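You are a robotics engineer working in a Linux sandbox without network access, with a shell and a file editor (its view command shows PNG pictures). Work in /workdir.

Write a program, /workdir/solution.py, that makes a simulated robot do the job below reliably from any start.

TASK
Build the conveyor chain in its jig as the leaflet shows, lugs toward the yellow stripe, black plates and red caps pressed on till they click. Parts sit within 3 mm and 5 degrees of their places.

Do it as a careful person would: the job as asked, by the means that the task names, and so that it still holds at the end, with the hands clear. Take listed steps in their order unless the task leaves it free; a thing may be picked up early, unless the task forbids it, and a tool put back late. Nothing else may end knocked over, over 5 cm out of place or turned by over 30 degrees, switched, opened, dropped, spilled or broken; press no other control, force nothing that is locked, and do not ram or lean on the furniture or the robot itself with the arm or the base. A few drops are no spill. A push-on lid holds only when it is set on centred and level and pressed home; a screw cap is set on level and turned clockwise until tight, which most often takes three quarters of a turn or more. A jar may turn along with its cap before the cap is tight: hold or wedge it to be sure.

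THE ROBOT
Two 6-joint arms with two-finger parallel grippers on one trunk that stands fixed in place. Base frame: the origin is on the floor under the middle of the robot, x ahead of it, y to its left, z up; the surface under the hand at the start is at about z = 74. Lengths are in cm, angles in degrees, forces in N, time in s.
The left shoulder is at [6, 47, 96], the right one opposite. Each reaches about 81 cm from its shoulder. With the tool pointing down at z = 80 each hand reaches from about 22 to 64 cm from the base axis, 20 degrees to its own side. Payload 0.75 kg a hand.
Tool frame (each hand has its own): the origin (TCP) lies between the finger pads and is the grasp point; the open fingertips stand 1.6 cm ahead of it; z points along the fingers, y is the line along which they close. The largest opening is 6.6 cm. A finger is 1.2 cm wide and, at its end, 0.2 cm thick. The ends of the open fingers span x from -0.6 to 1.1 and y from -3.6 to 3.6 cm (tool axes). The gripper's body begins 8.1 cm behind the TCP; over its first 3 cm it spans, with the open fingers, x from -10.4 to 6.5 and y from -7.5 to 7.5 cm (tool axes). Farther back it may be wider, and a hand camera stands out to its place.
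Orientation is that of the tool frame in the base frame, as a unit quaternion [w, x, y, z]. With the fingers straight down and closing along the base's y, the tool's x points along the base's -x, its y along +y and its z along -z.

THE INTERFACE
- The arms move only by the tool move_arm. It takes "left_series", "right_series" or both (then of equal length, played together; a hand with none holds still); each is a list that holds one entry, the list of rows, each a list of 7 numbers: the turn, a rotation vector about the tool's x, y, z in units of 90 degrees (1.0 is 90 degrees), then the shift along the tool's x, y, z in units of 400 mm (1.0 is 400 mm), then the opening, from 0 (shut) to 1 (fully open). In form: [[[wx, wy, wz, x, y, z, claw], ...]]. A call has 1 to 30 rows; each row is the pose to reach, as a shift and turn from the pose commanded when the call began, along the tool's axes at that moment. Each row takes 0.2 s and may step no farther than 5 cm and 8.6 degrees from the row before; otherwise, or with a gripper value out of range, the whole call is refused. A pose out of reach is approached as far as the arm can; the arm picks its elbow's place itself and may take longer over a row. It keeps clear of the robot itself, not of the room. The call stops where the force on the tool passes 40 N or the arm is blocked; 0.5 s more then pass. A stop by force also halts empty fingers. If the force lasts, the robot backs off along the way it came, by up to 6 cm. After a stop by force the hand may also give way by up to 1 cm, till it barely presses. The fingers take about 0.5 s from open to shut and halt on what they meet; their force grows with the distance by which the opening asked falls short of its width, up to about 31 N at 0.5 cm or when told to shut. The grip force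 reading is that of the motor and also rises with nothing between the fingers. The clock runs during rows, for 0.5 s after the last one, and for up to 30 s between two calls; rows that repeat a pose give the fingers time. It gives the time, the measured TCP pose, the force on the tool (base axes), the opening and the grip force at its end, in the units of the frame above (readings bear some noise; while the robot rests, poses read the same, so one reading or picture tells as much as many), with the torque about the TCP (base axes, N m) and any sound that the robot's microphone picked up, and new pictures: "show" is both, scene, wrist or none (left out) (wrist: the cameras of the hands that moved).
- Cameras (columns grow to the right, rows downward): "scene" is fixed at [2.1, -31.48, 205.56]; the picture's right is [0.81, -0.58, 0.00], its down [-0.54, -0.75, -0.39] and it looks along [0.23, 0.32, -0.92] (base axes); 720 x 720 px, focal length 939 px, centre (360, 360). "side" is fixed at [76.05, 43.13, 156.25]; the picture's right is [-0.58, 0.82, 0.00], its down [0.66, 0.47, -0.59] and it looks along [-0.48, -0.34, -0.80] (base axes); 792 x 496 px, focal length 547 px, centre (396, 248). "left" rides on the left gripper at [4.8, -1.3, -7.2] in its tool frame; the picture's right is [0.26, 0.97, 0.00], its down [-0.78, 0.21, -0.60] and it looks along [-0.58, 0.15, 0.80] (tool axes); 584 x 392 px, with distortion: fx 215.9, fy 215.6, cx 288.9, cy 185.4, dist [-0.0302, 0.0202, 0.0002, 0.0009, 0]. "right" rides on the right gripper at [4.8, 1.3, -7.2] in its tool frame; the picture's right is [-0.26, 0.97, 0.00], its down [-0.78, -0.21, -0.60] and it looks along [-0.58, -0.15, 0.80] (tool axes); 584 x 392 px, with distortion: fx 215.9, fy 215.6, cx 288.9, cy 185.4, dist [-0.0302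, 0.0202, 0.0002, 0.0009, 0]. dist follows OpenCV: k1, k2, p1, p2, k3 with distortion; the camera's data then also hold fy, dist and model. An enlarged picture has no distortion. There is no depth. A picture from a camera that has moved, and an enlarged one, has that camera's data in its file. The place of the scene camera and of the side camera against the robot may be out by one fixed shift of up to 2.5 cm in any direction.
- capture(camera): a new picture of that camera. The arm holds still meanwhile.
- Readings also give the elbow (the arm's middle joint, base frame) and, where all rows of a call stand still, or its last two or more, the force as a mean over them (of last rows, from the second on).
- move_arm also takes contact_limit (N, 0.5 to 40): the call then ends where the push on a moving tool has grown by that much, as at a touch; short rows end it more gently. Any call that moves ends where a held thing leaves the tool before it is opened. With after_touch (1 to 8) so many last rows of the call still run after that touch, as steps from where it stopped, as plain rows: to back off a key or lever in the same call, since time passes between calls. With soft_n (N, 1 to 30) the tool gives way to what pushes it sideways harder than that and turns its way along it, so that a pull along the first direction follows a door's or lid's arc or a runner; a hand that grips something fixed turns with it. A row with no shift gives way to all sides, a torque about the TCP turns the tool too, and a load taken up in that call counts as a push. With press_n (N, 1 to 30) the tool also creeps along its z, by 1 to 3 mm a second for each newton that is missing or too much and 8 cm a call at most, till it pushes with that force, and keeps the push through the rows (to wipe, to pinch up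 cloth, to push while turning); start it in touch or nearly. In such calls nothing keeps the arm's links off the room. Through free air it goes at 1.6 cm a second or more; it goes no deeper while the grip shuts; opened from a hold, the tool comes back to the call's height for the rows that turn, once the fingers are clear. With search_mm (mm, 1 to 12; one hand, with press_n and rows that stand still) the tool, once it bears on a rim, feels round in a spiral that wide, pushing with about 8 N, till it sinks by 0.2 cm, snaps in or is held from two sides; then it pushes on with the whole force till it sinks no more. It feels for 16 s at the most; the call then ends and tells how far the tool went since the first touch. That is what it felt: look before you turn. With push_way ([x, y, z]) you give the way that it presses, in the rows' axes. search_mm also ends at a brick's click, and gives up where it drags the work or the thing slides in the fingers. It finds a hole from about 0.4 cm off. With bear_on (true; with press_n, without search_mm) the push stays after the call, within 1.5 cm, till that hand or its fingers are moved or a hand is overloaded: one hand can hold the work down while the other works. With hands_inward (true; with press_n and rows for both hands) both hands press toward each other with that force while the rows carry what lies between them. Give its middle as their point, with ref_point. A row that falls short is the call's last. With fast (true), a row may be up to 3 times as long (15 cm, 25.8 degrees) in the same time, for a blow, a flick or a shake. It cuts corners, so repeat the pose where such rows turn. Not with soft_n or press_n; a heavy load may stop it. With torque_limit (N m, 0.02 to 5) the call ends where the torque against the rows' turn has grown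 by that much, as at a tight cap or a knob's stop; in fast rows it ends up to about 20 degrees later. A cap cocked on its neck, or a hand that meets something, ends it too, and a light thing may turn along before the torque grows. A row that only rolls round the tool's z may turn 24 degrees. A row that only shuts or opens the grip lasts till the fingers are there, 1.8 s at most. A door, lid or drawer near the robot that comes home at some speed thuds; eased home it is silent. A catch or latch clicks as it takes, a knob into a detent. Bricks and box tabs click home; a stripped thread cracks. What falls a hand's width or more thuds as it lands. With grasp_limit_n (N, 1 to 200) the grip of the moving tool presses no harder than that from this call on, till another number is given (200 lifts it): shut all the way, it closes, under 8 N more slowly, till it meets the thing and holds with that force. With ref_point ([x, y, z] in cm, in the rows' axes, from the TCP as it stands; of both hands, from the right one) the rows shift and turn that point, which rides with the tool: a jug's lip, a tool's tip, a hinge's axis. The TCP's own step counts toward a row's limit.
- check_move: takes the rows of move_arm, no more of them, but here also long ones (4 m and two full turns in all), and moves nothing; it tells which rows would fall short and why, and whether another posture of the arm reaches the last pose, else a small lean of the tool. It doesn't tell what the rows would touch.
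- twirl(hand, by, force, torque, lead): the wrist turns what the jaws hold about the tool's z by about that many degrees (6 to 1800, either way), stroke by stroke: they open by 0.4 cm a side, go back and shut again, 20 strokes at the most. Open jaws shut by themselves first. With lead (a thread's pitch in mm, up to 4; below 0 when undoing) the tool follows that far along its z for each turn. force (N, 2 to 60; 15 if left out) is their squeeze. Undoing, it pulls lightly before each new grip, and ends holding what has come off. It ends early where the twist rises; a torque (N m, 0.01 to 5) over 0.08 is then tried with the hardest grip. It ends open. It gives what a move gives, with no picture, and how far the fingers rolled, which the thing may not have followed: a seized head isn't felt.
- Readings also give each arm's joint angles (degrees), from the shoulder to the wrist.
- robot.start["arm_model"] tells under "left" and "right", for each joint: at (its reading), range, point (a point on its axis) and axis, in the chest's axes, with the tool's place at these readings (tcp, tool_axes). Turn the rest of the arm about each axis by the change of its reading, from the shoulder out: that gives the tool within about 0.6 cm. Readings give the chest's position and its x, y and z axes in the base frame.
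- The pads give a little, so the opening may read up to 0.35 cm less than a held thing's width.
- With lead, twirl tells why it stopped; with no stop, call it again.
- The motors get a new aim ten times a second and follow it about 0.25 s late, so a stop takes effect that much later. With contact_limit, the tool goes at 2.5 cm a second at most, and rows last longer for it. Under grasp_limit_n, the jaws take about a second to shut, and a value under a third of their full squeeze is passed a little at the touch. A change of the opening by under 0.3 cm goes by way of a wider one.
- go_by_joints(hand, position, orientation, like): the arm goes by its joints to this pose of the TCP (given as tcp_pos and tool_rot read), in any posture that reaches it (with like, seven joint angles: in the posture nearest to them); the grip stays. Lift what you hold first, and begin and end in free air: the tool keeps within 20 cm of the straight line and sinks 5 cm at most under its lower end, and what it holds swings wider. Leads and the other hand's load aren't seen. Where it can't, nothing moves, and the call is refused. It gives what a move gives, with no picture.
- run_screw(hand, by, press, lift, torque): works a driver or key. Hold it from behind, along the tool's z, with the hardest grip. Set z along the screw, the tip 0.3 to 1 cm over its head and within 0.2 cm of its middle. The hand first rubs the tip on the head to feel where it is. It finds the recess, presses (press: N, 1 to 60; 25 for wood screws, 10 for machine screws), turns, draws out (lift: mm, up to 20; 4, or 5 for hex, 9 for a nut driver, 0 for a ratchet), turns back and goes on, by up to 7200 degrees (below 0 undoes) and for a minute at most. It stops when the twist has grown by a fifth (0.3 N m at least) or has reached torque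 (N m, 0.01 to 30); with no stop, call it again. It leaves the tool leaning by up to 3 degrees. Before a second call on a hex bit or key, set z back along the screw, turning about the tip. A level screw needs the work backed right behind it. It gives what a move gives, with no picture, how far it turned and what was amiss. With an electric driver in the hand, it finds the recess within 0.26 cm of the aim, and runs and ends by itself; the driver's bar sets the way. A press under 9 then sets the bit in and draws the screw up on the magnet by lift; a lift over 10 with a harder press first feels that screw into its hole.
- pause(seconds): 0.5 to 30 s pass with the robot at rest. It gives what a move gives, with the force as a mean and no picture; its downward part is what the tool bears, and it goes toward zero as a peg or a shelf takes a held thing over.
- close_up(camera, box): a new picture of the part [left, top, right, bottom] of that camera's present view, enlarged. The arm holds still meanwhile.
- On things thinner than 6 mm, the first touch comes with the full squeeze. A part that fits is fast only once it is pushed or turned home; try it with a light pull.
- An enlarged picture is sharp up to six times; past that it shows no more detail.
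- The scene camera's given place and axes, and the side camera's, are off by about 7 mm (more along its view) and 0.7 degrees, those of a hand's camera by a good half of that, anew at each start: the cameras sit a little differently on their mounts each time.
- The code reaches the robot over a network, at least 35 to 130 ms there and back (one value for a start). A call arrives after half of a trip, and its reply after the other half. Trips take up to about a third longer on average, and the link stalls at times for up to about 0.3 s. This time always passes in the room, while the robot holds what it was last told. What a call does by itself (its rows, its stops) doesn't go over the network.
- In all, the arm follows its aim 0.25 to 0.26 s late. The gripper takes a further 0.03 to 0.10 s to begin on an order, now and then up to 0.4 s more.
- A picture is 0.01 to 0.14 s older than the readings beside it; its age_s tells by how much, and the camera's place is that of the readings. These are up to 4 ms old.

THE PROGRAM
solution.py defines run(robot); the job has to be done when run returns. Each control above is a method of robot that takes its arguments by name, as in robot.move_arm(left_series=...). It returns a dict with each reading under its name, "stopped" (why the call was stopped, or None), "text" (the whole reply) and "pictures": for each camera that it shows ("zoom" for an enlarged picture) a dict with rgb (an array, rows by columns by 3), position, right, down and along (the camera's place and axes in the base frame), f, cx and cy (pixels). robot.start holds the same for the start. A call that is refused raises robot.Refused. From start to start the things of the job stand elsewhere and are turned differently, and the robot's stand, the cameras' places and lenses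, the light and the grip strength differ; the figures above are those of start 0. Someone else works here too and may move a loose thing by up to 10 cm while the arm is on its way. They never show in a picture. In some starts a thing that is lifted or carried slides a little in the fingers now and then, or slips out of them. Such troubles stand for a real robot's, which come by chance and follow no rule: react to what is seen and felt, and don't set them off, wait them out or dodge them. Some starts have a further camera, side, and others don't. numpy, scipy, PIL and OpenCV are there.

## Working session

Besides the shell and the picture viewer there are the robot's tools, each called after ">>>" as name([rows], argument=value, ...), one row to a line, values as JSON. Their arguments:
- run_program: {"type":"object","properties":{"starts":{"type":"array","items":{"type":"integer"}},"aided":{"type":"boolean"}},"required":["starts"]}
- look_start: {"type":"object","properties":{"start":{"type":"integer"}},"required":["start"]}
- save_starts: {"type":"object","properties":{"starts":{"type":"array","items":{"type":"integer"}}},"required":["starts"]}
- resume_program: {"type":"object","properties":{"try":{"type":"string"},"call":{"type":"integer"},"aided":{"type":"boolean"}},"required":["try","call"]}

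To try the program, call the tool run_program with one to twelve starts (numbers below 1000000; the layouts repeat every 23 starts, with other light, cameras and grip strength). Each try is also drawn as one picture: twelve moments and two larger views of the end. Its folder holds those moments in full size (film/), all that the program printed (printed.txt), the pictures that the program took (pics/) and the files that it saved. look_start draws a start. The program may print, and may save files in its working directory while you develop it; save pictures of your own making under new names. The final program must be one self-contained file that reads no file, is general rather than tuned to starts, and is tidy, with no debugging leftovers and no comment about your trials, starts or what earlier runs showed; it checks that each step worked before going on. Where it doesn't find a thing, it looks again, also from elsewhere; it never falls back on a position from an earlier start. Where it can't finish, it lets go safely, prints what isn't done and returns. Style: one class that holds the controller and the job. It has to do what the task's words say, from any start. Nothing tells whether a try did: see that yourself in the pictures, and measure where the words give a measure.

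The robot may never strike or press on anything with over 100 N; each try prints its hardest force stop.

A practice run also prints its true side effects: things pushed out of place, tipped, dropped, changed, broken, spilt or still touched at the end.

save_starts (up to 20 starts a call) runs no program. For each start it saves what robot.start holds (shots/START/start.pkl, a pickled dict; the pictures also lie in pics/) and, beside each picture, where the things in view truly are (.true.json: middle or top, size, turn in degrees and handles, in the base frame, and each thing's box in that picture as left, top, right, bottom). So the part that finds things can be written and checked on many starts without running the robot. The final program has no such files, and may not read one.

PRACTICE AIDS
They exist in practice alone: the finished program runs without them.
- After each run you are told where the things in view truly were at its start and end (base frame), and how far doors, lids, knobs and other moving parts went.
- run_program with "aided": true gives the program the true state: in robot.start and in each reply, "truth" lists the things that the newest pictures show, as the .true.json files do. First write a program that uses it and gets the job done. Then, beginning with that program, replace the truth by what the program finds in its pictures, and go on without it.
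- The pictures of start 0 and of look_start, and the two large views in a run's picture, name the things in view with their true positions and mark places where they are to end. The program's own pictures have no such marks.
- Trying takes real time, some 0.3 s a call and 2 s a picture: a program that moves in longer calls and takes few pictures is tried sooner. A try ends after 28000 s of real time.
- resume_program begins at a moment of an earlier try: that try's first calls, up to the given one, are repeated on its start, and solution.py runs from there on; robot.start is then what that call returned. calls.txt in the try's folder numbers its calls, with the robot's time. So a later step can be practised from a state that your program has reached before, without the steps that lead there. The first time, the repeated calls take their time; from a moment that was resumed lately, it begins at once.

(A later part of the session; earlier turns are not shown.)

```bash
cd /workdir; cat src/80_job.py
```

```text
    # ------------------------------------------------------------ the job

    def reaches(self, arm, tool):
        """Asks the robot whether the hand gets to a pose without meeting the robot's body."""
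        aim = tool_at(arm, joints_for(arm, shifted(tool, -UP * 0.7)))
        if aim[0, 3] - 25 * aim[0, 2] > 32:
            return True
        reply = self.robot.check_move(**{arm.side + "_series": [rows_for(arm, [aim])]})
        return "body" not in reply["text"]

    def approach(self, seat):
        """Chooses a part for a seat and brings a hand over it; gives the plan once the part was seen there."""
        for _ in range(12):
            self.seek(seat.kind)
            parts = self.parts_of(seat.kind)
            on_jig = [part for part in parts
                      if (np.abs(carry(inv(self.jig) @ part.pose, part.kind.corners)) < (16, 3, 30)).all(1).any()]
            plans = [self.plan(part, seat) for part in on_jig or parts]
            plan = min(plans, key=lambda one: one.cost - 0.03 * one.part.pose[1, 3], default=None)
            if plan is None or plan.cost == np.inf:
                break
            dbg('PLAN', seat.kind.name, seat.joints, plan.arm.side, 'cost %.1f' % plan.cost, fmt(plan.part.pose), 'tool', fmt(plan.part.pose @ plan.turn @ plan.grasp.tool @ pose(axes=DOWN)), 'w', plan.grasp.width, plan.opening, plan.seats, plan.goal is not None and fmt(plan.goal))
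            arm, part, before = plan.arm, plan.part, plan.part.pose
            # The grasp counts as missed unless the hand gets over it.
            part.misses.append(before @ plan.turn @ plan.grasp.tool)
            self.travel(arm, shifted(part.misses[-1], UP * 7))
            part.misses.pop()
            self.set_opening(arm, FULL_OPENING)
            if not self.sight(arm, part):
                self.look_for(arm, part)
            elif not self.reaches(arm, part.pose @ plan.turn @ plan.grasp.tool):
                part.misses.append(part.pose @ plan.turn @ plan.grasp.tool)
            elif norm(gap(part.pose, before) * [5, 5, 5, 1, 1, 1]) < 0.9:
                return plan
        return None

    def advance(self, seat):
        """Moves a part into the seat or nearer to it; tells whether there was one to move."""
        plan = self.approach(seat)
        if plan and not plan.opening:
            self.drag(plan)
        elif plan:
            self.pick(plan)
            if plan.seats:
                self.insert(plan.arm, seat, plan.goal_turn)
            elif plan.goal is None:
                self.put_aside(plan.arm)
            else:
                self.set_down(plan.arm, plan.goal @ plan.goal_turn)
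        return plan is not None

    def check_pin_links(self, arm):
        """Makes sure of the pin links that nothing holds down yet, and looks for any that has left its pocket."""
        held_down = {joint for seat in self.built if seat.kind is BUSH_LINK for joint in seat.joints}
        for seat in self.built:
            if held_down.isdisjoint(seat.joints) and not self.shows_from_above(arm, seat):
                self.built = [other for other in self.built if other is not seat]
                self.hunt(arm, seat.kind, (self.jig @ seat.pose)[:2, 3])

    def recover(self, arm, seat):
        """Gets a hand clear after trouble, and leaves, puts down or looks for the part that it had."""
        part, point = arm.held, true_tool(arm)[:3, 3]
        if part:
            place = (inv(self.jig) @ true_tool(arm) @ part.grip)[:3, 3]
            lost, low = arm.width < EMPTY, place[2] - seat.entries[0]
            if norm(place[:2] - seat.pose[:2, 3]) < 1 and (self.clicked or low < (3 if lost else -0.5)):
                self.leave(arm)
            elif lost:
                self.let_go(arm)
        elif arm.opening == 0:
            self.set_opening(arm, arm.width + 0.5)
        self.free(arm)
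        if self.placed or self.unready:
            return
        if arm.held:
            self.put_aside(arm)
        elif part:
            self.look_for(arm, part)
        self.check_trays(arm, point)
        self.check_pin_links(arm)

    def step(self, seat):
        """Does the next thing toward filling a seat; tells whether there is hope of filling it."""
        try:
            if self.troubled:
                for arm in self.arms:
                    if not arm.parked:
                        self.recover(arm, seat)
                self.troubled = False
            elif self.unready:
                self.prepare(self.unready[0])
                del self.unready[0]
            elif self.placed:
                self.check_seat(seat)
            else:
                return self.advance(seat)
        except (RuntimeError, self.robot.Refused) as trouble:
            dbg('TROUBLE', trouble)
            print(f"Recovering: {trouble}.")
            self.troubled = True
        return True

    def prepare(self, arm):
        self.calibrate(arm)
        if not self.leaflet:
            self.find_leaflet(arm)
        self.survey(arm)
        dbg('COUNTS' * (arm is self.arms[0]), [sum(t.kind is k for t in self.loose) for k in KINDS])

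    def finish(self):
        """Puts down whatever is still held, takes the hands away and tells what is not done."""
        for arm in sorted(self.arms * 3, key=lambda one: one.parked):
            try:
                if arm.held:
                    self.put_aside(arm)
                self.park(arm)
            except (RuntimeError, self.robot.Refused):
                arm.held = arm.held if arm.width >= EMPTY else None
                self.free(arm)
        missing = Counter(seat.kind.name for seat in self.open_seats())
        if missing:
            print("Not done. Still to be fitted:", ", ".join(f"{count} x {name}" for name, count in missing.items()))

    def work(self):
        """Fills the seats in the leaflet's order, and gives up after thirty steps that get no further."""
        most = steps = 0
        while self.open_seats() and steps < 30 and self.step(self.open_seats()[0]):
            most, steps = max(most, len(self.built)), 0 if len(self.built) > most else steps + 1
        self.finish()


def run(robot):
    ChainBuilder(robot).work()
```

```bash
cd /workdir; cat src/70_plan.py src/55_kinds.py; grep -E "PLAN|TROUBLE|SEATED|ENTRY" runs/037_start215/log.txt | tail -36 | cut -c1-260 | head -16
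```

```text
    # ------------------------------------------------------------ choosing arm and grasp

    def strain(self, arm, tools, stretch=0.0):
        """A cost for each pose that grows toward the joints' limits and is infinite `stretch` degrees beyond them."""
        raised = np.array(tools)
        raised[..., 2, 3] = CARRY_LEVEL
        joints = joints_for(arm, [tools, raised])
        room = np.minimum(joints - JOINT_LIMITS[0], JOINT_LIMITS[1] - joints).min((0, -1))
        costs = np.where(room > 0, 2 * np.exp(-room / 8), 2 - 5 * room) + 8 * tools[..., 2, 1] ** 2
        wrist_aside = np.abs(tools[..., 1, 3] - arm.lengths[4] * tools[..., 1, 2])
        return np.where((room > -stretch) & (tools[..., 2, 2] < -0.6) & (wrist_aside < 62), costs, np.inf)

    def crowding(self, part, tools, widths, slack):
        """A cost for each pose by how near the hand comes to other things; the last axis runs over the widths."""
        solids = self.obstacles(part) + self.surroundings() + TABLE_TOP
        solids = [solid for solid in solids if clearance(tools[..., :3, 3], [solid]).min() < 16]
        costs = []
        for column, width in zip(tools.swapaxes(0, 1), widths):
            points, needed = hand_points(min(width + slack, FULL_OPENING), width)
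            points = np.array([carry(tool, points) for tool in column])
            costs.append(6 * np.maximum(1 - clearance(points + UP * 0.3, solids) / needed, 0).max(1) ** 2)
        return np.array(costs).T

    def free_spots(self, part):
        """Poses on the table at which a part could be set down, and costs for how near they are to other things."""
        spots = np.array([(*self.jig[:2, 3] + step, TABLE) for step in product(range(-15, 16, 3), range(-30, 31, 3))])
        room = clearance(spots - UP * 10, self.obstacles(part)) - part.kind.radius
        room = np.minimum(room, (spots[:, 0] - 24) / 2)
        yaws = range(0, 360 // len(part.kind.turns), 30)
        return (np.array([pose(spot, yaw=yaw) for spot in spots[room > 0.8] for yaw in yaws]),
                np.repeat(6 * np.exp(-room[room > 0.8] / 1.5), len(yaws)))

    def takes(self, part, grasps):
        """The cost of picking a part up for each arm, slack, turn and grasp."""
        tools = part.pose @ part.kind.turns[:, None] @ np.array([grasp.tool for grasp in grasps])
        widths = [grasp.width for grasp in grasps]
        floors = TABLE_TOP + [solids_at(TRAY.shape, tray.pose)[0] for tray in self.parts_of(TRAY)]
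        raised = shifted(tools, -UP * min(clearance(part.pose[:3, 3], floors), 0))
        costs = np.array([self.crowding(part, raised, widths, slack) + 0.5 / slack for slack in SLACKS])
        costs += [grasp.cost + 2.5 * len(part.misses) * (grasp.width > 0) for grasp in grasps] + shunned(part, tools)
        return np.array([costs + self.strain(arm, tools, 2.5) for arm in self.arms])

    def gives(self, part, seat, takes):
        """Where a part may go next, its seat first, and the cost from there on for each arm, place, turn and grasp."""
        grasps, home = part.kind.grasps, self.jig @ seat.pose
        tools = part.kind.turns[:, None] @ np.array([grasp.tool for grasp in grasps])
        own, widths = np.array([(grasp.cost, grasp.width) for grasp in grasps]).T
        at_home = self.crowding(part, home @ tools, widths, 0.7) + [0 if grasp.steady else np.inf for grasp in grasps]
        seats = np.array([at_home + self.strain(arm, home @ tools) for arm in self.arms])
        if (takes + seats.min(1)).min() <= DETOUR:
            return [home], seats[:, None]
        spots, near = self.free_spots(part)
        near += DETOUR + 0.02 * norm(spots[:, :3, 3] - home[:3, 3], axis=1)
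        there = np.array([self.strain(arm, spots[:, None, None] @ tools) for arm in self.arms])
        onward = (there.min(2) + own + seats.min(1)[:, None]).min((0, 2)) + near
        best = np.argsort((there.min(2) + takes[:, None]).min((0, 2)) + onward)[:24]
        there = there[:, best] + [self.crowding(part, spot @ tools, widths, SLACKS[0]) for spot in spots[best]]
        onward = (there.min(2) + own + seats.min(1)[:, None]).min((0, 2)) + near[best]
        return [home, *spots[best]], np.hstack([seats[:, None], there + onward[:, None, None]])

    def plan(self, part, seat):
        """The cheapest next move for a part: into its seat, to a spot from which it can get there, or upright."""
        kind = part.kind
        tipped = tilt_of(part.pose) > TIPPED and kind.righting
        grasps = kind.righting if tipped else kind.grasps
        takes = self.takes(part, grasps)
        goals, gives = [None], np.zeros(takes.shape)
        if not tipped:
            goals, gives = self.gives(part, seat, takes.min((1, 2)))
        totals = takes.min((1, 2)) + gives.min((1, 2))
        side, index = least_at(totals)
        slack, turned = least_at(takes[side][..., index])
        goal, goal_turned = least_at(gives[side][..., index])
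        width = grasps[index].width
        return SimpleNamespace(cost=totals.min(), arm=self.arms[side], part=part, grasp=grasps[index],
                               opening=width and width + SLACKS[slack], turn=kind.turns[turned], goal=goals[goal],
                               goal_turn=kind.turns[goal_turned], seats=goal == 0 and not tipped)

# ---------------------------------------------------------------- the kinds of parts and their seats

def new_kind(name, shape, turns, holds=(), rolls=(), tips=180, level=0.0, entries=(), clicks=False, proof=0.47):
    """A kind of thing, which looks the same at the yaws in `turns` and may lie tipped by up to `tips` degrees.

    A hold is (gripped point, height of the fingertips, yaw of the hand, width, cost), and gives grasps that lean
    about the line of the grip; one of no width hooks the shut fingertips into a hole. A roll is (gripped point,
    yaw, width), and gives grasps from all round that line.
    `level` is the height of the seated part's underside over the jig's top, and `entries` are the heights at which
    it must be lined up on its way down. `proof` is the share of its edges that must show for it to count as seated.
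    """
    grasps, righting = [], []
    for (point, low, yaw, width, cost), flip, lean in product(holds, (0, 180), np.radians(range(-48, 49, 8))):
        depth = (point[2] - low - 0.5 * abs(np.sin(lean))) / np.cos(lean)
        tool = pose(point, DOWN @ turn((0, lean, 0)), yaw + flip) @ pose(UP * (depth - FINGERTIP))
        grasps.append(SimpleNamespace(tool=tool, width=width, cost=cost + 6 * lean ** 2, flush=low == 0,
                                      steady=cost < 3 and abs(lean) < 0.6))
    for (point, yaw, width), flip, lean in product(rolls, (0, 180), np.radians(range(-180, 180, 10))):
        tool = pose(point, DOWN @ turn((0, lean, 0)), yaw + flip) @ pose(UP * (0.3 - FINGERTIP))
        fingers = carry(tool, hand_points(width + 0.7, width + 0.5)[0])
        if not hidden(fingers, carry(tool, -UP * 50), shape.solids, 0.1).any():
            righting.append(SimpleNamespace(tool=tool, width=width, cost=4 * abs(lean), flush=False))
    corners = np.vstack([corners for _, corners in shape.solids])
    height = corners[:, 2].max()
    return SimpleNamespace(name=name, shape=shape, turns=np.array([pose(yaw=yaw) for yaw in turns]), tips=tips,
                           grasps=grasps, righting=righting, level=level, entries=entries, clicks=clicks, proof=proof,
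                           corners=corners, radius=norm(corners[:, :2], axis=1).max(), height=height,
                           middle=UP * height / 2)


ROUND = range(0, 360, 20)
PIN_TOP, NECK_TOP, POST_TOP, BUSH_TOP = 3.7, 2.4, 2.0, 1.9
PIN_LINK = new_kind("pin link", pin_link_shape(), (0, 180), tips=130, level=-SHEET, entries=[0], proof=0.62,
                    holds=[((0, 0, 1.0), 0.8, 90, 5.86, 0), ((0, 0, 0.2), 0, 0, 2.39, 3)]
                    + [((ENDS[1], 0, 1.8), 0.7, yaw, 0.78, 4) for yaw in (0, 45, 90, 135)],
                    rolls=[((0, 0, 1.8), 90, 5.86), ((ENDS[1], 0, 1.8), 90, 0.78)])
BUSH_LINK = new_kind("bush link", bush_link_shape(), (0, 180), level=0, entries=[PIN_TOP, POST_TOP],
                     holds=[((ENDS[1], 0, 1.0), 0.6, 90, 1.48, 0), ((0, 0, 0.2), 0, 0, 2.39, 2.5)]
                     + [((ENDS[1], 0, 1.0), 0.6, yaw, 1.48, 3) for yaw in (0, 50, 130)],
                     rolls=[((ENDS[1], 0, 1.65), 90, 1.48), ((0, 0, 0.2), 0, 2.39)])
ROLLER = new_kind("roller", roller_shape(), ROUND, tips=100, level=SHEET, entries=[PIN_TOP, NECK_TOP, BUSH_TOP],
                  holds=[((0, 0, 0.6), 0.3, 0, 2.86, 0)], rolls=[((0, 0, 0.8), 0, 2.86)], proof=0.38)
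BLACK_PLATE = new_kind("black plate", black_plate_shape(), (0, 180), tips=55, level=2.0, entries=[PIN_TOP, NECK_TOP],
                       holds=[((x, 0, 0.2), low, 0, 2.39, 2 * x + 1 + 2 * low) for x in (0, 1.1, 2.2)
                              for low in (0, -0.25, -0.5)] + [((ENDS[1], 0, 0.3), 0, 90, 0, 10)], clicks=True)
LUG_PLATE = new_kind("lug plate", lug_plate_shape(), (0,), level=2.4, entries=[PIN_TOP],
                     holds=[((0, 2.015, 1.0), 0.6, 0, 0.33, 0), ((0, 2.015, 0.8), 0.4, 90, 2.76, 3)],
                     rolls=[((0, 2.015, 1.0), 90, 2.76)])
CAP = new_kind("cap", cap_shape(), ROUND, level=2.8, entries=[PIN_TOP], holds=[((0, 0, 0.45), 0.2, 0, 1.5, 0)],
               rolls=[((0, 0, 0.55), 0, 1.5)], clicks=True)
TRAY = new_kind("tray", tray_shape(), (0, 180))
KINDS = (PIN_LINK, BUSH_LINK, ROLLER, BLACK_PLATE, LUG_PLATE, CAP, TRAY)

# The leaflet's steps in their order, with the chain's joints numbered from 0 to 5 along the jig.
INNER, OUTER = ([0, 1], [2, 3], [4, 5]), ([1, 2], [3, 4])


def new_seat(kind, joints):
    """A place in the chain, with the heights of the tops that a part has to get over on its way there."""
    stands = {PIN_TOP: any(0 < joint < 5 for joint in joints), POST_TOP: 0 in joints or 5 in joints}
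    return SimpleNamespace(kind=kind, joints=joints, pose=pose(((np.mean(joints) - 2.5) * PITCH, 0, kind.level)),
                           entries=[top for top in kind.entries if stands.get(top, True)])


def ends_of(seat, frame):
    """Where a part for the seat has its joints when it is at this pose."""
    return carry(frame, [(x, 0, 0) for x in (ENDS if len(seat.joints) > 1 else [0])])


SEATS = [new_seat(kind, joints) for kind, places in (
    (PIN_LINK, OUTER), (BUSH_LINK, INNER), (ROLLER, [[k] for k in range(6)]), (BLACK_PLATE, INNER),
    (LUG_PLATE, OUTER), (CAP, [[k] for k in range(1, 5)])) for joints in places]

JIG, LEAFLET, BORE = jig_shape(), leaflet_shape(), bore_shape()
TABLE_TOP = blocks_shape((-200, 200, -200, 200, TABLE)).solids
SURROUNDINGS = blocks_shape((-50, 18.5, -60, 60, 83), (-50, 100, 68, 90, 150), (-50, 100, -90, -68, 150))
JIG_TEMPLATE = level_template(JIG_HEIGHT, 3, 180, (oblong(-16, 16, -2.975, 2.1), BLUE), (STRIPE, YELLOW))
LEAFLET_TEMPLATE = level_template(0, 1.5, 25, ([(0, 21.1), (0, -21.1)], LIGHT), ([(8, 22), (0, 21.1)], LIGHT),
                                ([(0, -21.1), (8, -22)], LIGHT))
# Outlines to search for, the share of each that must show, and the kinds that it may turn out to be.
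SOUGHT = ((level_template(0.4, 4, 90, (TRAY_OUTLINE, LIGHT)), 0.65, [TRAY]),
          (level_template(0.6, 12, 0, (circle(0.78, 12)[:, :2], RED)), 0.78, [CAP]),
          (level_template(1.5, 10, 0, (circle(1.45, 12)[:, :2], LIGHT), (circle(0.78, 12)[::-1, :2], LIGHT)), 0.8,
           [ROLLER]),
          (level_template(0.7, 8, 90, (OUTLINE, DARK)), 0.68, [BUSH_LINK, BLACK_PLATE]),
          (level_template(0.7, 8, 90, (OUTLINE, ANY)), 0.8, [PIN_LINK, LUG_PLATE]),
          (level_template(1.0, 8, 90, (OUTLINE, ANY), *[(circle(0.44, 6)[:, :2] + (x, 0), ANY) for x in ENDS * 2]), 0.7,
           [LUG_PLATE]))


def turned_over(kind, frame):
    """The pose at which a part shows much the same outline with its other side up."""
    return frame @ pose(UP * (SHEET if kind.radius > 2 else kind.height), DOWN)


def nearly_level(part, lean):
    """How a held part stands on a spot when it is as level as a hand that leans by so many degrees can hold it."""
    lean = np.clip(np.arctan2(part.grip[0, 2], -part.grip[2, 2]), -np.radians(lean), np.radians(lean))
    axes = tipping((np.sin(lean), 0, -np.cos(lean)) @ part.grip[:3, :3], UP)
    return pose(-UP * (part.kind.corners @ axes[2]).min(), axes)


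def shunned(part, tools):
    """A cost for each pose of the hand by how much it is like those that failed with this part."""
    distances = [norm(tools - missed, axis=(-2, -1)) for missed in part.misses]
    return sum((3 * np.exp(-distance) for distance in distances), np.zeros(tools.shape[:-2]))


def resting(kind, frame, play):
    """A measured pose, set level if it nearly is, and then down on the table if that is within the play."""
    if tilt_of(frame) > (2 if kind is BLACK_PLATE or kind is LUG_PLATE else 4):
        return frame
    frame = pose(frame[:3, 3], yaw=yaw_of(frame))
    if frame[2, 3] < TABLE + play and play:
        frame[2, 3] = TABLE
    return frame


[485] ENTRY roller [5] 1.9 0 h=1.59 <-0.0 0.3 0.1 | 0.04 -0.05 1.19> 
[492] SEATED roller [5] 0.63 111.0 
[492] PLAN black plate [0, 1] left cost 0.9 (40.63 39.67 75.24 y63.1 t7.9) tool (40.55 39.88 76.38 y62.0 t11.8) w 2.39 3.99 True (41.31 17.49 78.00 y-88.0 t0.0)
[516] ENTRY black plate [0, 1] 3.7 0 h=3.12 <-0.4 0.2 0.2 | 0.06 -0.25 1.11> 
[519] ENTRY black plate [0, 1] 2.4 0 h=2.11 <-0.1 0.1 0.2 | 0.03 -0.03 0.10> 
[526] SEATED black plate [0, 1] 0.92 117.0 click
[526] PLAN black plate [2, 3] left cost 2.4 (51.16 27.14 74.00 y23.1 t0.0) tool (51.16 27.14 75.60 y-156.9 t0.0) w 2.39 3.09 True (41.67 7.33 78.00 y-88.0 t0.0)
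[538] TROUBLE the black plate has slid in the fingers
[546] PLAN black plate [2, 3] left cost 1.7 (50.67 19.33 74.02 y-150.0 t1.0) tool (50.65 19.36 75.62 y-150.0 t1.0) w 2.39 3.99 True (41.67 7.33 78.00 y-88.0 t0.0)
[557] TROUBLE stopped in row 1 (left hand): the force on the tool passed its limit at 40 N (the readings are from after the stop); the commanded pose is now the measured one
[560] PLAN black plate [2, 3] left cost 4.6 (50.67 19.19 74.05 y-150.2 t2.7) tool (50.45 19.15 75.70 y30.2 t8.5) w 2.39 3.99 True (41.67 7.33 78.00 y-88.0 t0.0)
[573] TROUBLE the black plate has slid in the fingers
[583] PLAN black plate [2, 3] left cost 1.6 (29.67 1.33 74.02 y-0.0 t1.0) tool (29.67 1.31 75.62 y-0.0 t1.0) w 2.39 3.99 True (41.67 7.33 78.00 y-88.0 t0.0)
[596] TROUBLE the black plate has slid in the fingers
[606] PLAN black plate [2, 3] left cost 1.5 (29.67 7.33 74.02 y-0.0 t1.0) tool (29.67 7.31 75.62 y-0.0 t1.0) w 2.39 3.99 True (41.67 7.33 78.00 y-88.0 t0.0)
[619] TROUBLE the black plate has slid in the fingers
```

```bash
cd /workdir; cat src/65_scan.py
```

```text
    # ------------------------------------------------------------ finding the parts

    def obstacles(self, but=None):
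        """The solids of all that stands on the table."""
        solids = self.leaflet + solids_at(self.assembly(), self.jig)
        return sum((solids_at(thing.kind.shape, thing.pose) for thing in self.loose if thing is not but), solids)

    def surroundings(self):
        """The solids of the robot's own base and of what may stand beside the table."""
        base = pose(np.mean([arm.errors[AT_BASE] for arm in self.arms], axis=0))
        return solids_at(SURROUNDINGS, base)

    def find_leaflet(self, arm):
        spot = self.jig[:2, 3] + (22, 0)
        self.hover(arm, spot, 32, -15 * arm.sign)
        picture = self.look(arm, (*spot, TABLE), 32)
        doubt, hiders = spread([0.5, 2, 4], [2, 2, 0.1]), self.in_hand(arm)
        for guess in islice(search(LEAFLET_TEMPLATE, picture, spot + [[-14, -25], [14, 25]], 0.6), 1):
            fits = [fit(LEAFLET, guess @ pose((0, y, 0)), [picture], doubt, 16, hiders) for y in range(-12, 13, 3)]
            self.leaflet = solids_at(LEAFLET, max(fits, key=lambda one: one.score).pose)

    def identify(self, arm, kinds, guess):
        """Takes a close look at something seen, and notes it if it is one of the kinds."""
        picture = self.look(arm, carry(guess, kinds[0].corners), 1.2)
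        hiders = self.in_hand(arm)
        tries = []
        for reach in (20, 12):
            for kind, yaw in product(kinds, (0, 180)):
                if yaw == 0 or kind is LUG_PLATE:
                    found = fit(kind.shape, guess @ pose(yaw=yaw), [picture], spread(3, 0.8), reach, hiders)
                    tries.append((fit(kind.shape, found.pose, [picture], spread(4, 0.8), 8, hiders), kind))
            found, kind = max(tries, key=lambda one: (one[0].score - 0.3) * one[0].count)
            guess = pose(found.pose[:3, 3], yaw=yaw_of(found.pose))
        if found.score > (0.52 if kind is BUSH_LINK else 0.57) and -1 < found.pose[2, 3] - TABLE < 3:
            self.loose.append(SimpleNamespace(kind=kind, pose=resting(kind, found.pose, 0.5), misses=[]))

    def scan(self, arm, spot, leeway=0.0):
        """Looks over the table around a spot and notes the things there that are not known yet."""
        self.hover(arm, spot, 32)
        area = np.array(spot) + [[-11, -14], [11, 14]]
        area[0, 0] = max(area[0, 0], self.jig[0, 3] - 22.5)
        picture = self.look(arm, np.c_[oblong(*area.T.ravel()), [TABLE] * 4], 4)
        for template, least, kinds in SOUGHT:
            for guess in search(template, picture, area + [[-1.5], [1.5]], least - leeway):
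                middle = carry(template.plane, [(*guess[:2, 3], 0)])
                middle += 2 * unit(middle - picture.camera[:3, 3])
                known = [solid for thing in self.loose if (thing.kind is TRAY) == (kinds[0] is TRAY)
                         for solid in solids_at(thing.kind.shape, thing.pose)]
                if not hidden(middle, picture.camera[:3, 3], known + self.leaflet + solids_at(JIG, self.jig), 0.3)[0]:
                    self.identify(arm, kinds, guess)

    def survey(self, arm, leeway=0.0):
        """Scans an arm's half of the table."""
        for spot in self.jig[:2, 3] + LOOKOUTS * (1, arm.sign):
            self.scan(arm, spot, leeway)

    def open_seats(self):
        return [seat for seat in SEATS if not any(seat is done for done in self.built)]

    def parts_of(self, kind):
        return [thing for thing in self.loose if thing.kind is kind]

    def surplus(self, kind):
        return len(self.parts_of(kind)) - sum(seat.kind is kind for seat in self.open_seats())

    def strays(self, arm, kind, picture, point, reach, count):
        """The likeliest poses near a point of a part that is none of the known things."""
        known = [(thing.kind, thing.pose) for thing in self.loose if self.surplus(thing.kind) <= 0]
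        known += [(kind, self.jig @ seat.pose) for seat in self.built if seat.kind is kind]
        masks = self.leaflet + self.surroundings() + self.in_hand(arm)
        masks += [solid for one, frame in known for solid in solids_at(one.shape, frame)]
        template = tumbled_template(kind, np.array(point), picture.camera[:3, 3])
        return list(islice(search(template, picture, reach * np.array([[-1, -1], [1, 1]]), 0.55, masks), count))

    def support(self, kind, found, picture, hiders):
        """The merit of a part's fit, less that of the chain's edges that show where the part would hide them."""
        seen = visible_edges(kind.shape, found.pose, picture)
        if part_coloured(sample(picture.rgb, (seen.pixels - 3 * seen.normals)[None])).mean() < 0.5:
            return 0
        whole = fit(self.assembly(), self.jig, [picture], spread(0.5, 0.15), 12, hiders)
        hiders = hiders + solids_at(kind.shape, found.pose)
        rest = fit(self.assembly(), whole.pose, [picture], spread(0.01, 0.001), 3, hiders)
        return merit(found) - max(merit(whole) - merit(rest), 0)

    def examine(self, arm, kind, point):
        """Looks from two sides at what may be a part in any pose; notes it and tells so if both pictures agree."""
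        pictures, hiders = [], []
        for aside in (-5, 5):
            self.hover(arm, point[:2] + (2, aside), 15)
            pictures.append(self.look(arm, point, kind.radius + 2.5))
            hiders.append(self.in_hand(arm))
        best, frame = 20, None
        for way, height in product((1, -1), (1, 4)):
            views = pictures[::way], hiders[::way]
            guesses = self.strays(arm, kind, views[0][0], (*point[:2], TABLE + height), 3, 3)
            for guess in guesses + [turned_over(kind, guess) for guess in guesses[:1]]:
                fits = fit_in_both(kind.shape, guess, *views)
                lowest = carry(fits[0].pose, kind.corners)[:, 2].min() - TABLE
                dbg('  try %.2f %.2f' % (fits[0].score, fits[1].score), fits[0].count, fits[1].count, fmt(fits[0].pose))
                if min(map(merit, fits)) > best and -0.7 < lowest < 6 and tilt_of(fits[0].pose) < kind.tips + 10:
                    worth = min(self.support(kind, *view) for view in zip(fits, *views))
                    dbg('  support %.0f %.0f' % (min(map(merit, fits)), worth))
                    if worth > best:
                        best, frame = worth, fits[0].pose
        if frame is not None:
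            dbg('NOTE found', fmt(frame))
            self.loose.append(SimpleNamespace(kind=kind, pose=resting(kind, frame, 0.3), misses=[]))
        return frame is not None

    def hunt(self, arm, kind, spot):
        """Looks around a spot for a part that may lie tipped over or on other things; tells whether it was found."""
        self.hover(arm, spot, 32)
        point = (*spot, TABLE + 2)
        guesses = self.strays(arm, kind, self.look(arm, point, 17), point, 13, 4)
        return any(self.examine(arm, kind, carry(guess, kind.middle)) for guess in guesses)

    def look_for(self, arm, part):
        """Forgets a part that is not where it was, and looks around there."""
        self.loose = [thing for thing in self.loose if thing is not part]
        if self.surplus(part.kind) >= 0 or not self.hunt(arm, part.kind, part.pose[:2, 3]):
            self.scan(arm, part.pose[:2, 3])

    def check_trays(self, arm, point):
        """Looks again at the trays that a hand may have shifted while it was at a point."""
        for tray in self.parts_of(TRAY):
            if norm(tray.pose[:3, 3] - point) < 12:
                self.look_for(arm, tray)

    def seek(self, kind):
        """Looks for a missing part: among the things of which there seem to be too many, and then all over."""
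        for thing in self.loose:
            if not self.parts_of(kind) and thing.kind is not TRAY and self.surplus(thing.kind) > 0:
                self.look_for(min(self.arms, key=lambda arm: norm(arm.shoulder - thing.pose[:3, 3])), thing)
        for leeway, arm in product((0, 0.1), self.arms):
            if not self.parts_of(kind):
                self.survey(arm, leeway)
        for back, arm, step in product((0, 5), self.arms, LOOKOUTS):
            if not self.parts_of(kind):
                self.hunt(arm, kind, self.jig[:2, 3] + (step - back) * (1, arm.sign))

    def sight(self, arm, part):
        """Measures a loose part's pose afresh; tells whether it is still there."""
        picture = self.look(arm, carry(part.pose, part.kind.corners), 1.5)
        shape, hiders = part.kind.shape, self.in_hand(arm)
        doubt = spread(3 if part.kind.radius > 2 else 0.5, 0.4)
        found = fit(shape, part.pose, [picture], doubt, 14, hiders)
        for tilt in TILTS if part.kind.radius > 2 else TILTS[:1]:
            if found.score < 0.75:
                start = slide(shape, part.pose @ pose(axes=turn(tilt)), picture, 60, hiders, (-5, 0, 5))
                start = fit(shape, start, [picture], doubt, 20, hiders).pose
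                found = better(found, fit(shape, start, [picture], doubt, 8, hiders))
        if part.kind is LUG_PLATE:
            turned = fit(shape, found.pose @ pose(yaw=180), [picture], doubt, 14, hiders)
            found = max(found, turned, key=lambda one: one.score)
        other = turned_over(part.kind, found.pose)
        if part.kind is CAP and fit(BORE, other, [picture], spread(0.5, 0.1), 8, hiders).score > 0.45:
            found.pose = other
        if found.score > 0.45:
            part.pose = resting(part.kind, found.pose, 0)
        return found.score > 0.45
```

```bash
cd /workdir; cat src/60_class.py
```

```text
# ---------------------------------------------------------------- the robot at work

CARRY_LEVEL = TABLE + 12.5
SLACKS = (1.6, 0.7)
DETOUR = 4.0
JIG_WEIGHT = 0.1
TILTS = np.radians([(0, 0, 0), (0, -8, 0), (0, 8, 0), (0, -17, 0), (0, 17, 0), (-12, 0, 0), (12, 0, 0)])
LOOKOUTS = np.array([(-14, 12), (2, 12), (18, 12), (18, 36), (2, 36), (-14, 36)])
FEELERS = np.vstack([np.zeros((3, 3)), circle(0.11, 4)])


class ChainBuilder:
    """Finds the parts with the hand cameras and sets them into the jig one by one."""

    def __init__(self, robot):
        self.robot = robot
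        self.arms = [new_arm(side, robot.start) for side in ("left", "right")]
        self.jig = self.placed = None
        self.clicked = self.troubled = False
        self.unready = self.arms[::-1]
        self.loose = []
        self.leaflet = []
        self.built = []

    # ------------------------------------------------------------ moving

    def listen(self, reply):
        """Notes whether a part has clicked home, or has popped off again."""
        heard = str(reply.get("heard"))
        self.clicked = (self.clicked or "snap" in heard or "click" in heard) and not heard.endswith("pop")
        return reply

    def send(self, arm, aims):
        """Plays the commanded poses as rows and takes the readings at their end."""
        reply = self.listen(self.robot.move_arm(**{arm.side + "_series": [rows_for(arm, aims)]}))
        joints = joints_at(arm, read_tool(reply, arm.side))
        forget(arm, norm(joints - arm.joints))
        arm.aim, arm.joints, arm.width = aims[-1], joints, reply[arm.side + "_grip_width"]
        if reply["stopped"] or "out of reach" in reply["text"]:
            arm.aim = tool_at(arm, joints)
            raise RuntimeError(reply["stopped"] or f"the {arm.side} arm fell short")
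        if arm.held and arm.width < EMPTY:
            raise RuntimeError(f"the {arm.held.kind.name} slipped out of the fingers")

    def drive(self, arm, commands, pace=4.0, tail=()):
        """Runs through the commanded joint angles at about `pace` cm a row, and then through the tail row by row."""
        commands = np.vstack([joints_at(arm, arm.aim), commands])
        aims = [tool_at(arm, joints) for joints in commands]
        steps = np.array([gap(after, before) for before, after in zip(aims, aims[1:])])
        rows = np.maximum(norm(steps[:, 3:], axis=1) / pace, np.degrees(norm(steps[:, :3], axis=1)) / 7.5)
        marks = np.r_[0, np.cumsum(rows + 1e-6)]
        ticks = np.linspace(0, marks[-1], int(marks[-1]) + 2)[1:]
        commands = np.array([np.interp(ticks, marks, one) for one in commands.T]).T
        aims = [tool_at(arm, joints) for joints in [*commands, *tail]]
        for first in range(0, len(aims), 23):
            self.send(arm, aims[first:first + 23])

    def led(self, arm, wanted):
        """The commands that take the joints along a path: each joint is led by its friction."""
        if (wanted[:, 2] < 9).any():
            raise RuntimeError(f"the {arm.side} arm cannot reach that far")
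        ways = np.diff(np.vstack([arm.joints, wanted]), axis=0)
        return wanted + arm.lag + JOINT_FRICTION * np.clip(ways / 0.1, -1, 1)

    def follow(self, arm, path, pace=4.0, push=0.0):
        """Goes along true poses and ends pushing down with `push` N."""
        commands = self.led(arm, joints_for(arm, path))
        if push:
            commands = np.vstack([commands, commands[-1] - push * error_rates(arm)[5, OFFSETS] / JOINT_STIFFNESS])
        self.drive(arm, commands, pace)

    def move(self, arm, goal, pace=2.0, push=0.0):
        self.follow(arm, line(true_tool(arm), goal), pace, push)

    def land(self, arm, goal, touches=False, back=UP):
        """Comes down on a pose with every joint in motion, so that friction leaves the same lag each time."""
        wanted, ways = joints_for(arm, goal), run_up(arm, back)
        onto = self.led(arm, np.linspace(arm.joints, wanted - ways, 4)[1:])
        last = wanted + arm.lag + JOINT_FRICTION * np.sign(ways)
        shares = (0.8, 0.65, 0.52, 0.4, 0.27, 0.13, 0) if touches else (0.6, 0.3, 0.1, 0)
        self.drive(arm, onto, 2.0, [onto[-1]] + [last - share * ways for share in shares])
        miss = norm(gap(goal, true_tool(arm)) * [2, 2, 2, 1, 1, 0.5])
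        if not touches:
            short = wanted - arm.joints
            arm.lag += np.clip(miss * 3.5, 0.35, 0.85) * short / max(1, np.abs(short).max() / 1.5)
        return miss

    def bear(self, arm, push):
        """Adds so many newtons to the hand's push straight down."""
        lead = error_rates(arm)[5, OFFSETS] / JOINT_STIFFNESS
        self.send(arm, [tool_at(arm, joints_at(arm, arm.aim) - lead * (k + 1)) for k in range(push)])

    def rub(self, arm):
        """Rubs a lightly pressed part to and fro with the wrist while the waist sweeps it across."""
        beats = np.arange(1, 29) * np.pi / 2
        swings = np.outer(np.sin(beats / 7), [0.55, 0, 0, 0, 0, 0.55]) + np.outer(np.sin(beats), [0, 0, 0, 0, 1.6, 0])
        self.send(arm, [tool_at(arm, joints) for joints in joints_at(arm, arm.aim) + swings])

    def settle(self, arm, goal, within=0.06, tries=4):
        """Works the hand onto a pose in free air."""
        above = np.inf
        for _ in range(tries):
            if self.land(arm, goal) < within:
                return
            before, above = above, true_tool(arm)[2, 3] - goal[2, 3]
            if above > 0.35 and abs(above - before) < 0.06:
                raise RuntimeError(f"the {arm.side} hand has come down on something")

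    def travel(self, arm, goal):
        """Goes up, swings over everything on the table and comes down to the goal."""
        for other in self.arms:
            if other is not arm:
                self.park(other)
        arm.parked = False
        self.swing(arm, goal)

    def swing(self, arm, goal):
        here = true_tool(arm)
        up, over = (shifted(end, UP * max(CARRY_LEVEL - end[2, 3], 0)) for end in (here, goal))
        shares = np.linspace(0, 1, 25)[1:]
        first, last = joints_at(arm, np.array([up, over]))
        across = [tool_at(arm, first + (last - first) * share) for share in shares]
        for tool, share in zip(across, shares):
            tool[2, 3] = up[2, 3] + (over[2, 3] - up[2, 3]) * share
        rise = line(here, up) if up[2, 3] > here[2, 3] else []
        fall = line(over, goal) if over[2, 3] > goal[2, 3] else []
        realign(arm, arm.lag)
        self.follow(arm, rise + across + fall)

    def free(self, arm):
        """Lifts a hand off whatever it met."""
        for _ in range(2):
            with suppress(RuntimeError):
                self.send(arm, [shifted(arm.aim, UP * rise) for rise in (0.8, 1.6, 2.5)])
        realign(arm, joints_at(arm, arm.aim) - arm.joints + JOINT_FRICTION * [0, 1, 1, 0, -1, 0])

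    def park(self, arm):
        if not arm.parked:
            self.swing(arm, pose((32, 40 * arm.sign, TABLE + 24), DOWN))
            arm.parked = True

    def set_opening(self, arm, opening):
        opening = float(np.clip(opening, 0, FULL_OPENING))
        if opening != arm.opening:
            arm.opening = opening
            self.send(arm, [arm.aim])

    # ------------------------------------------------------------ looking

    def snap(self, arm, box):
        """An enlarged picture from a hand's camera, with the camera where it is believed to be."""
        reply = self.listen(self.robot.close_up(camera=arm.side, box=[int(edge) for edge in box]))
        shot = reply["pictures"]["zoom"]
        arm.joints = joints_at(arm, camera_of(shot) @ inv(arm.mount))
        return new_picture(shot, true_tool(arm) @ arm.eye)

    def look(self, arm, points, margin=0.0):
        """A picture that holds the given points, with a margin in cm around them."""
        whole = arm.view
        whole.camera = true_tool(arm) @ arm.eye
        pixels = project(whole, np.reshape(points, (-1, 1, 3)) + circle(margin, 8)).reshape(-1, 2)
        low = np.clip(pixels.min(0), 0, whole.size - 40)
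        return self.snap(arm, [*low, *np.clip(pixels.max(0), low + 40, whole.size)])

    def in_hand(self, arm):
        """The solids of a hand and of what it holds."""
        tool = true_tool(arm)
        solids = solids_at(fingers_shape(arm.width), tool)
        return solids + (solids_at(arm.held.kind.shape, tool @ arm.held.grip) if arm.held else [])

    def find_fingers(self, arm):
        """Learns where the camera sits against the fingers."""
        corners = [finger_point(4, side, 0, 1, rise) for side in (-1, 1) for rise in (-1, 3.5)]
        guess, doubt = np.eye(4), spread(0.3, 0.4)
        for opening in (1.5, 4.0):
            self.set_opening(arm, opening)
            picture = self.look(arm, carry(true_tool(arm), corners), 0.5)
            picture.camera = arm.eye
            shape = fingers_shape(arm.width)
            found = fit(shape, guess, [picture], doubt, 20, start=slide(shape, guess, picture, picture.f / 9))
            if found.score < 0.6:
                return False
            guess, doubt = found.pose, inv(inv(doubt) + found.information)
        arm.eye = inv(guess) @ arm.eye
        return True

    def assembly(self, *more):
        """The jig with all that is built in it, as one shape."""
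        shape = new_shape()
        add_shape(shape, JIG, np.eye(4))
        for seat in (*self.built, *more):
            add_shape(shape, seat.kind.shape, seat.pose)
        return shape

    def locate(self, arm, picture, *more):
        """Corrects the belief about the arm from a picture of the jig; tells whether the jig was made out."""
        shape, hiders, tool, rates = self.assembly(*more), self.in_hand(arm), true_tool(arm), error_rates(arm)
        doubt = rates @ arm.doubt @ rates.T * JIG_WEIGHT
        found = fit(shape, self.jig, [picture], doubt, 12, hiders, tool[:3, 3])
        if found.score < 0.6:
            start = slide(shape, self.jig, picture, picture.f / 8, hiders, (-4, -2, 0, 2, 4))
            start = fit(shape, self.jig, [picture], doubt * 10, 24, hiders, tool[:3, 3], start).pose
            again, freer = (fit(shape, self.jig, [picture], doubt * k, 8, hiders, tool[:3, 3], start) for k in (1, 10))
            found = better(max(found, again, key=lambda one: one.score), freer)
        if found.score < 0.42:
            return False
        learn(arm, self.jig @ inv(found.pose) @ tool, found.information * JIG_WEIGHT)
        picture.camera = true_tool(arm) @ arm.eye
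        return True

    def look_at_jig(self, arm):
        return self.locate(arm, self.look(arm, carry(self.jig, [(-16, 0, 0), (16, 0, 0)]), 5))

    def hover(self, arm, spot, height, yaw=0):
        """Takes an empty hand to where a spot on the table shows clear of the fingers; it leans if that is far."""
        spot = np.array([*np.clip(spot, *WORK_AREA), TABLE])
        upright = pose(spot, DOWN, yaw) @ pose((0.24 * height - 3, 0, -height))
        axis = unit(np.cross(spot - arm.shoulder, UP))
        for lean in np.radians(sorted(range(-24, 45, 4), key=abs)):
            tool = nudged(upright, np.r_[axis * lean, 0, 0, 0], spot)
            tool[2, 3] = TABLE + height
            if (joints_for(arm, tool)[1:3] > (-5, 35)).all():
                break
        self.travel(arm, tool)
        self.set_opening(arm, FULL_OPENING)

    def find_jig(self, arm):
        for spot in ((44, 6), (44, -14), (44, 26), (58, 6)):
            self.hover(arm, spot, 28)
            picture = self.look(arm, (*spot, TABLE), 26)
            for guess in search(JIG_TEMPLATE, picture, WORK_AREA, 0.5):
                guess = shifted(guess, UP * JIG_HEIGHT)
                found = fit(JIG, guess, [picture], spread(3, 2), 16, self.in_hand(arm))
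                found = fit(JIG, found.pose, [picture], spread(3, 2), 8, self.in_hand(arm))
                if found.score > 0.45:
                    if self.jig is None:
                        self.jig = pose(guess[:3, 3], yaw=yaw_of(found.pose))
                    learn(arm, self.jig @ inv(found.pose) @ true_tool(arm), inv(spread(1, 0.5)))
                    return
        raise RuntimeError("the jig was not found")

    def calibrate(self, arm):
        """Learns the arm's errors by looking at the jig from several sides."""
        for spot in ((42, 30), (50, 18), (38, 6)):
            self.hover(arm, (spot[0], spot[1] * arm.sign), 14)
            if self.find_fingers(arm):
                break
        else:
            raise RuntimeError(f"the {arm.side} fingers were not made out")
        self.find_jig(arm)
        for along, height, yaw in ((4, 18, 0), (10, 13, 40), (-4, 13, -50), (8, 13, -140)):
            self.hover(arm, self.jig[:2, 3] + (0, along * arm.sign), height, yaw * arm.sign)
            self.look_at_jig(arm)
```

```bash
cd /workdir; W=170 ./lg 037:215 526 548 'try|miss' | head -70; W=170 ./lg 037:215 583 597 'try|miss' | head -40
```

```text
[526] fit jig locate<shows<check_seat s=0.76 n=501 (41.65 7.32 76.01 y-88.0 t0.0) <0.0 -0.0 0.0 | -0.02 -0.01 0.01>
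[526] fit black plate shows<check_seat<step s=0.92 n=117 (41.30 17.48 78.00 y-87.9 t0.0) <-0.0 -0.0 0.1 | -0.00 -0.01 0.00>
[526] SEATED black plate [0, 1] 0.92 117.0 click
[526] PLAN black plate [2, 3] left cost 2.4 (51.16 27.14 74.00 y23.1 t0.0) tool (51.16 27.14 75.60 y-156.9 t0.0) w 2.39 3.09 True (41.67 7.33 78.00 y-88.0 t0.0)
[527] l swing<travel<approach 12 (51.11 27.20 82.63 y-156.8 t0.2) lag [-0. 0.4 0.3 -0.3 -0.2 0.2] F [0.1, -0.8, 2.8] w 6.61
[528] fit black plate sight<approach<advance s=0.86 n=120 (51.23 27.16 74.07 y23.2 t1.7) <-1.0 -1.4 0.1 | 0.07 0.03 0.07>
[529] l land<settle<reach_down 7 (51.28 27.16 77.49 y-156.7 t0.1) lag [ 0.2 0.1 0.9 -0.4 -0.7 0.3] F [1.3, -1.0, 1.6] w 6.61
[530] fit black plate sight<reach_down<pick s=0.84 n=120 (51.23 27.17 74.07 y23.2 t1.6) <-1.2 -1.0 -0.0 | 0.00 0.01 -0.00>
[531] l set_opening<reach_down<pick 1 (51.26 27.21 77.46 y-156.8 t0.5) lag [-0. 0.1 0.8 0.1 -0.7 -0.3] F [0.9, -1.2, 1.7] w 3.11
[532] l land<settle<reach_down 6 (51.05 27.21 76.67 y-156.8 t0.3) lag [ 0.2 0. 0.5 -0.3 -0.5 0.2] F [-1.9, 0.6, 2.2] w 3.11
[533] l land<settle<reach_down 7 (51.34 27.21 77.00 y-156.8 t0.2) lag [ 0.1 0.2 0.6 -0.3 -0.5 0.1] F [0.4, -0.3, 2.5] w 3.11
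[534] l land<settle<reach_down 7 (51.22 27.13 76.88 y-156.8 t0.2) lag [ 0.2 0.2 0.4 -0.4 -0.2 0.3] F [0.2, 0.3, 1.0] w 3.11
[535] l land<reach_down<pick 9 (51.40 27.05 75.89 y-156.9 t0.1) lag [ 0.2 0.4 1.1 -0.3 -1.2 0.2] F [0.3, -0.3, 13.7] w 3.15
[536] l set_opening<pick<advance 1 (51.37 27.29 75.91 y-156.5 t0.3) lag [-0.1 0.6 0.7 0. -1. 0.1] F [-2.7, 0.7, 15.2] w 2.34
[537] l move<pick<advance 3 (51.37 27.16 78.58 y-156.9 t0.2) lag [-0.3 -1.2 -0.6 0.1 0.2 -0. ] F [0.8, -0.1, -3.3] w 2.34
[538] fit black plate watch_held<look_at_held<pick s=0.87 n=112 (51.30 27.06 76.71 y-157.1 t1.0) <-1.1 -0.2 -0.3 | 0.18 -0.02 -0.07>
[538] TROUBLE the black plate has slid in the fingers
[539] l free<recover<step 3 (51.38 27.04 80.89 y-156.8 t0.2) lag [-0.2 -1.4 -0.7 0.1 0.5 0.1] F [0.0, 0.0, -4.1] w 2.34
[540] l free<recover<step 3 (51.46 27.05 83.48 y-156.7 t0.2) lag [-0.2 -1.3 -0.7 0.1 0.3 0.1] F [1.6, -0.4, -4.1] w 2.34
[541] l swing<travel<set_down 5 (50.41 19.33 79.39 y-149.9 t0.3) lag [ 0.1 0.3 0.3 -0.1 -0.3 0. ] F [-0.4, -0.2, 1.1] w 2.34
[542] fit black plate watch_held<look_at_held<set_down s=0.70 n=111 (50.35 19.21 77.44 y-150.1 t1.7) <-0.7 -0.2 -0.0 | 0.00 -0.01 -0.01>
[543] l land<settle<set_down 6 (50.48 19.44 77.37 y-149.7 t1.0) lag [ 0.2 0.3 0.4 -0.5 -0.3 0.4] F [0.4, -0.5, 2.3] w 2.34
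[544] l land<set_down<put_aside 9 (50.55 19.45 76.38 y-149.7 t0.9) lag [ 0.1 0. 0.4 -0.4 -0.2 0.3] F [2.0, -0.9, 0.8] w 2.34
[545] l land<set_down<put_aside 9 (50.66 19.34 75.92 y-149.8 t0.6) lag [ 0.1 0.4 0.5 -0.2 -0.4 0. ] F [1.6, -1.1, 10.3] w 2.34
[546] l set_opening<let_go<set_down 1 (50.79 19.26 75.91 y-149.8 t0.4) lag [ 0. 0.3 0.7 0. -0.1 -0.2] F [3.9, -1.7, 2.0] w 3.74
[546] PLAN black plate [2, 3] left cost 1.7 (50.67 19.33 74.02 y-150.0 t1.0) tool (50.65 19.36 75.62 y-150.0 t1.0) w 2.39 3.99 True (41.67 7.33 78.00 y-88.0 t0.0)
[547] l swing<travel<approach 5 (50.53 19.37 82.72 y-149.8 t1.2) lag [ 0. 0.6 0.1 -0.1 -0.1 0.3] F [-0.1, -1.8, 1.7] w 3.74
[548] l set_opening<approach<advance 1 (50.52 19.40 82.57 y-149.8 t1.1) lag [ 0.1 0.5 0. -0.2 -0. 0.3] F [-1.9, 0.7, 0.8] w 6.61
[583] l set_opening<let_go<set_down 1 (29.56 1.27 75.91 y0.3 t7.6) lag [ 0. 0.5 0.3 -0.5 -0.8 0.2] F [0.8, -0.9, 2.1] w 3.74
[583] PLAN black plate [2, 3] left cost 1.6 (29.67 1.33 74.02 y-0.0 t1.0) tool (29.67 1.31 75.62 y-0.0 t1.0) w 2.39 3.99 True (41.67 7.33 78.00 y-88.0 t0.0)
[584] l swing<travel<approach 6 (29.68 1.77 82.87 y-0.0 t1.2) lag [-0.2 1. -0.4 -0.5 -0.4 -0.1] F [0.1, -0.1, 2.3] w 3.74
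[585] l set_opening<approach<advance 1 (29.64 1.81 82.68 y-0.0 t1.2) lag [-0.2 0.9 -0.7 -0.5 -0. -0.1] F [0.7, -1.4, 1.5] w 6.61
[586] fit black plate sight<approach<advance s=0.89 n=121 (29.62 1.36 73.99 y0.3 t1.5) <-0.2 1.3 0.3 | -0.05 0.02 -0.04>
[588] l land<settle<reach_down 8 (29.69 1.69 77.63 y0.2 t0.1) lag [-0.1 0.8 0. -0.4 -0.6 -0.2] F [-0.1, -2.1, 2.0] w 6.61
[589] l land<settle<reach_down 7 (29.57 1.42 77.37 y0.3 t0.2) lag [ 0. 0.8 -0.1 -0.6 -0.5 0.1] F [0.6, -1.6, 2.3] w 6.61
[590] fit black plate sight<reach_down<pick s=0.89 n=120 (29.64 1.32 73.95 y0.3 t0.8) <0.6 0.5 -0.0 | 0.02 -0.04 -0.04>
[591] l set_opening<reach_down<pick 1 (29.52 1.52 77.23 y0.4 t0.2) lag [ 0. 0.8 -0.5 -0.6 -0.1 0.2] F [-0.2, -1.4, 1.6] w 3.99
[592] l land<settle<reach_down 6 (29.62 1.34 76.59 y0.3 t0.2) lag [ 0.1 0.6 -0. -0.7 -0.4 0.2] F [-0.8, 1.3, 0.9] w 3.99
[593] l land<reach_down<pick 9 (29.65 1.12 75.84 y0.1 t0.2) lag [ 0.1 1.1 0.4 -0.6 -1.1 -0.1] F [-0.5, 0.5, 13.2] w 4.03
[594] l set_opening<pick<advance 1 (29.76 1.40 75.82 y0.2 t0.2) lag [-0.1 1.4 -0.2 -0.6 -0.8 -0.2] F [-1.9, 2.9, 17.7] w 2.34
[595] l move<pick<advance 3 (29.58 1.15 78.38 y0.2 t0.3) lag [-0.2 -1. -0.8 -0.6 -0.1 0.1] F [0.3, -1.1, -4.0] w 2.34
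[596] fit black plate watch_held<look_at_held<pick s=0.92 n=112 (29.53 1.23 76.52 y0.3 t1.1) <0.8 0.1 -0.1 | -0.06 0.09 0.01>
[596] TROUBLE the black plate has slid in the fingers
[597] l free<recover<step 3 (29.57 1.12 80.92 y0.2 t0.2) lag [-0.2 -0.9 -0.9 -0.4 -0.2 -0.1] F [1.0, -1.7, -3.4] w 2.34
```

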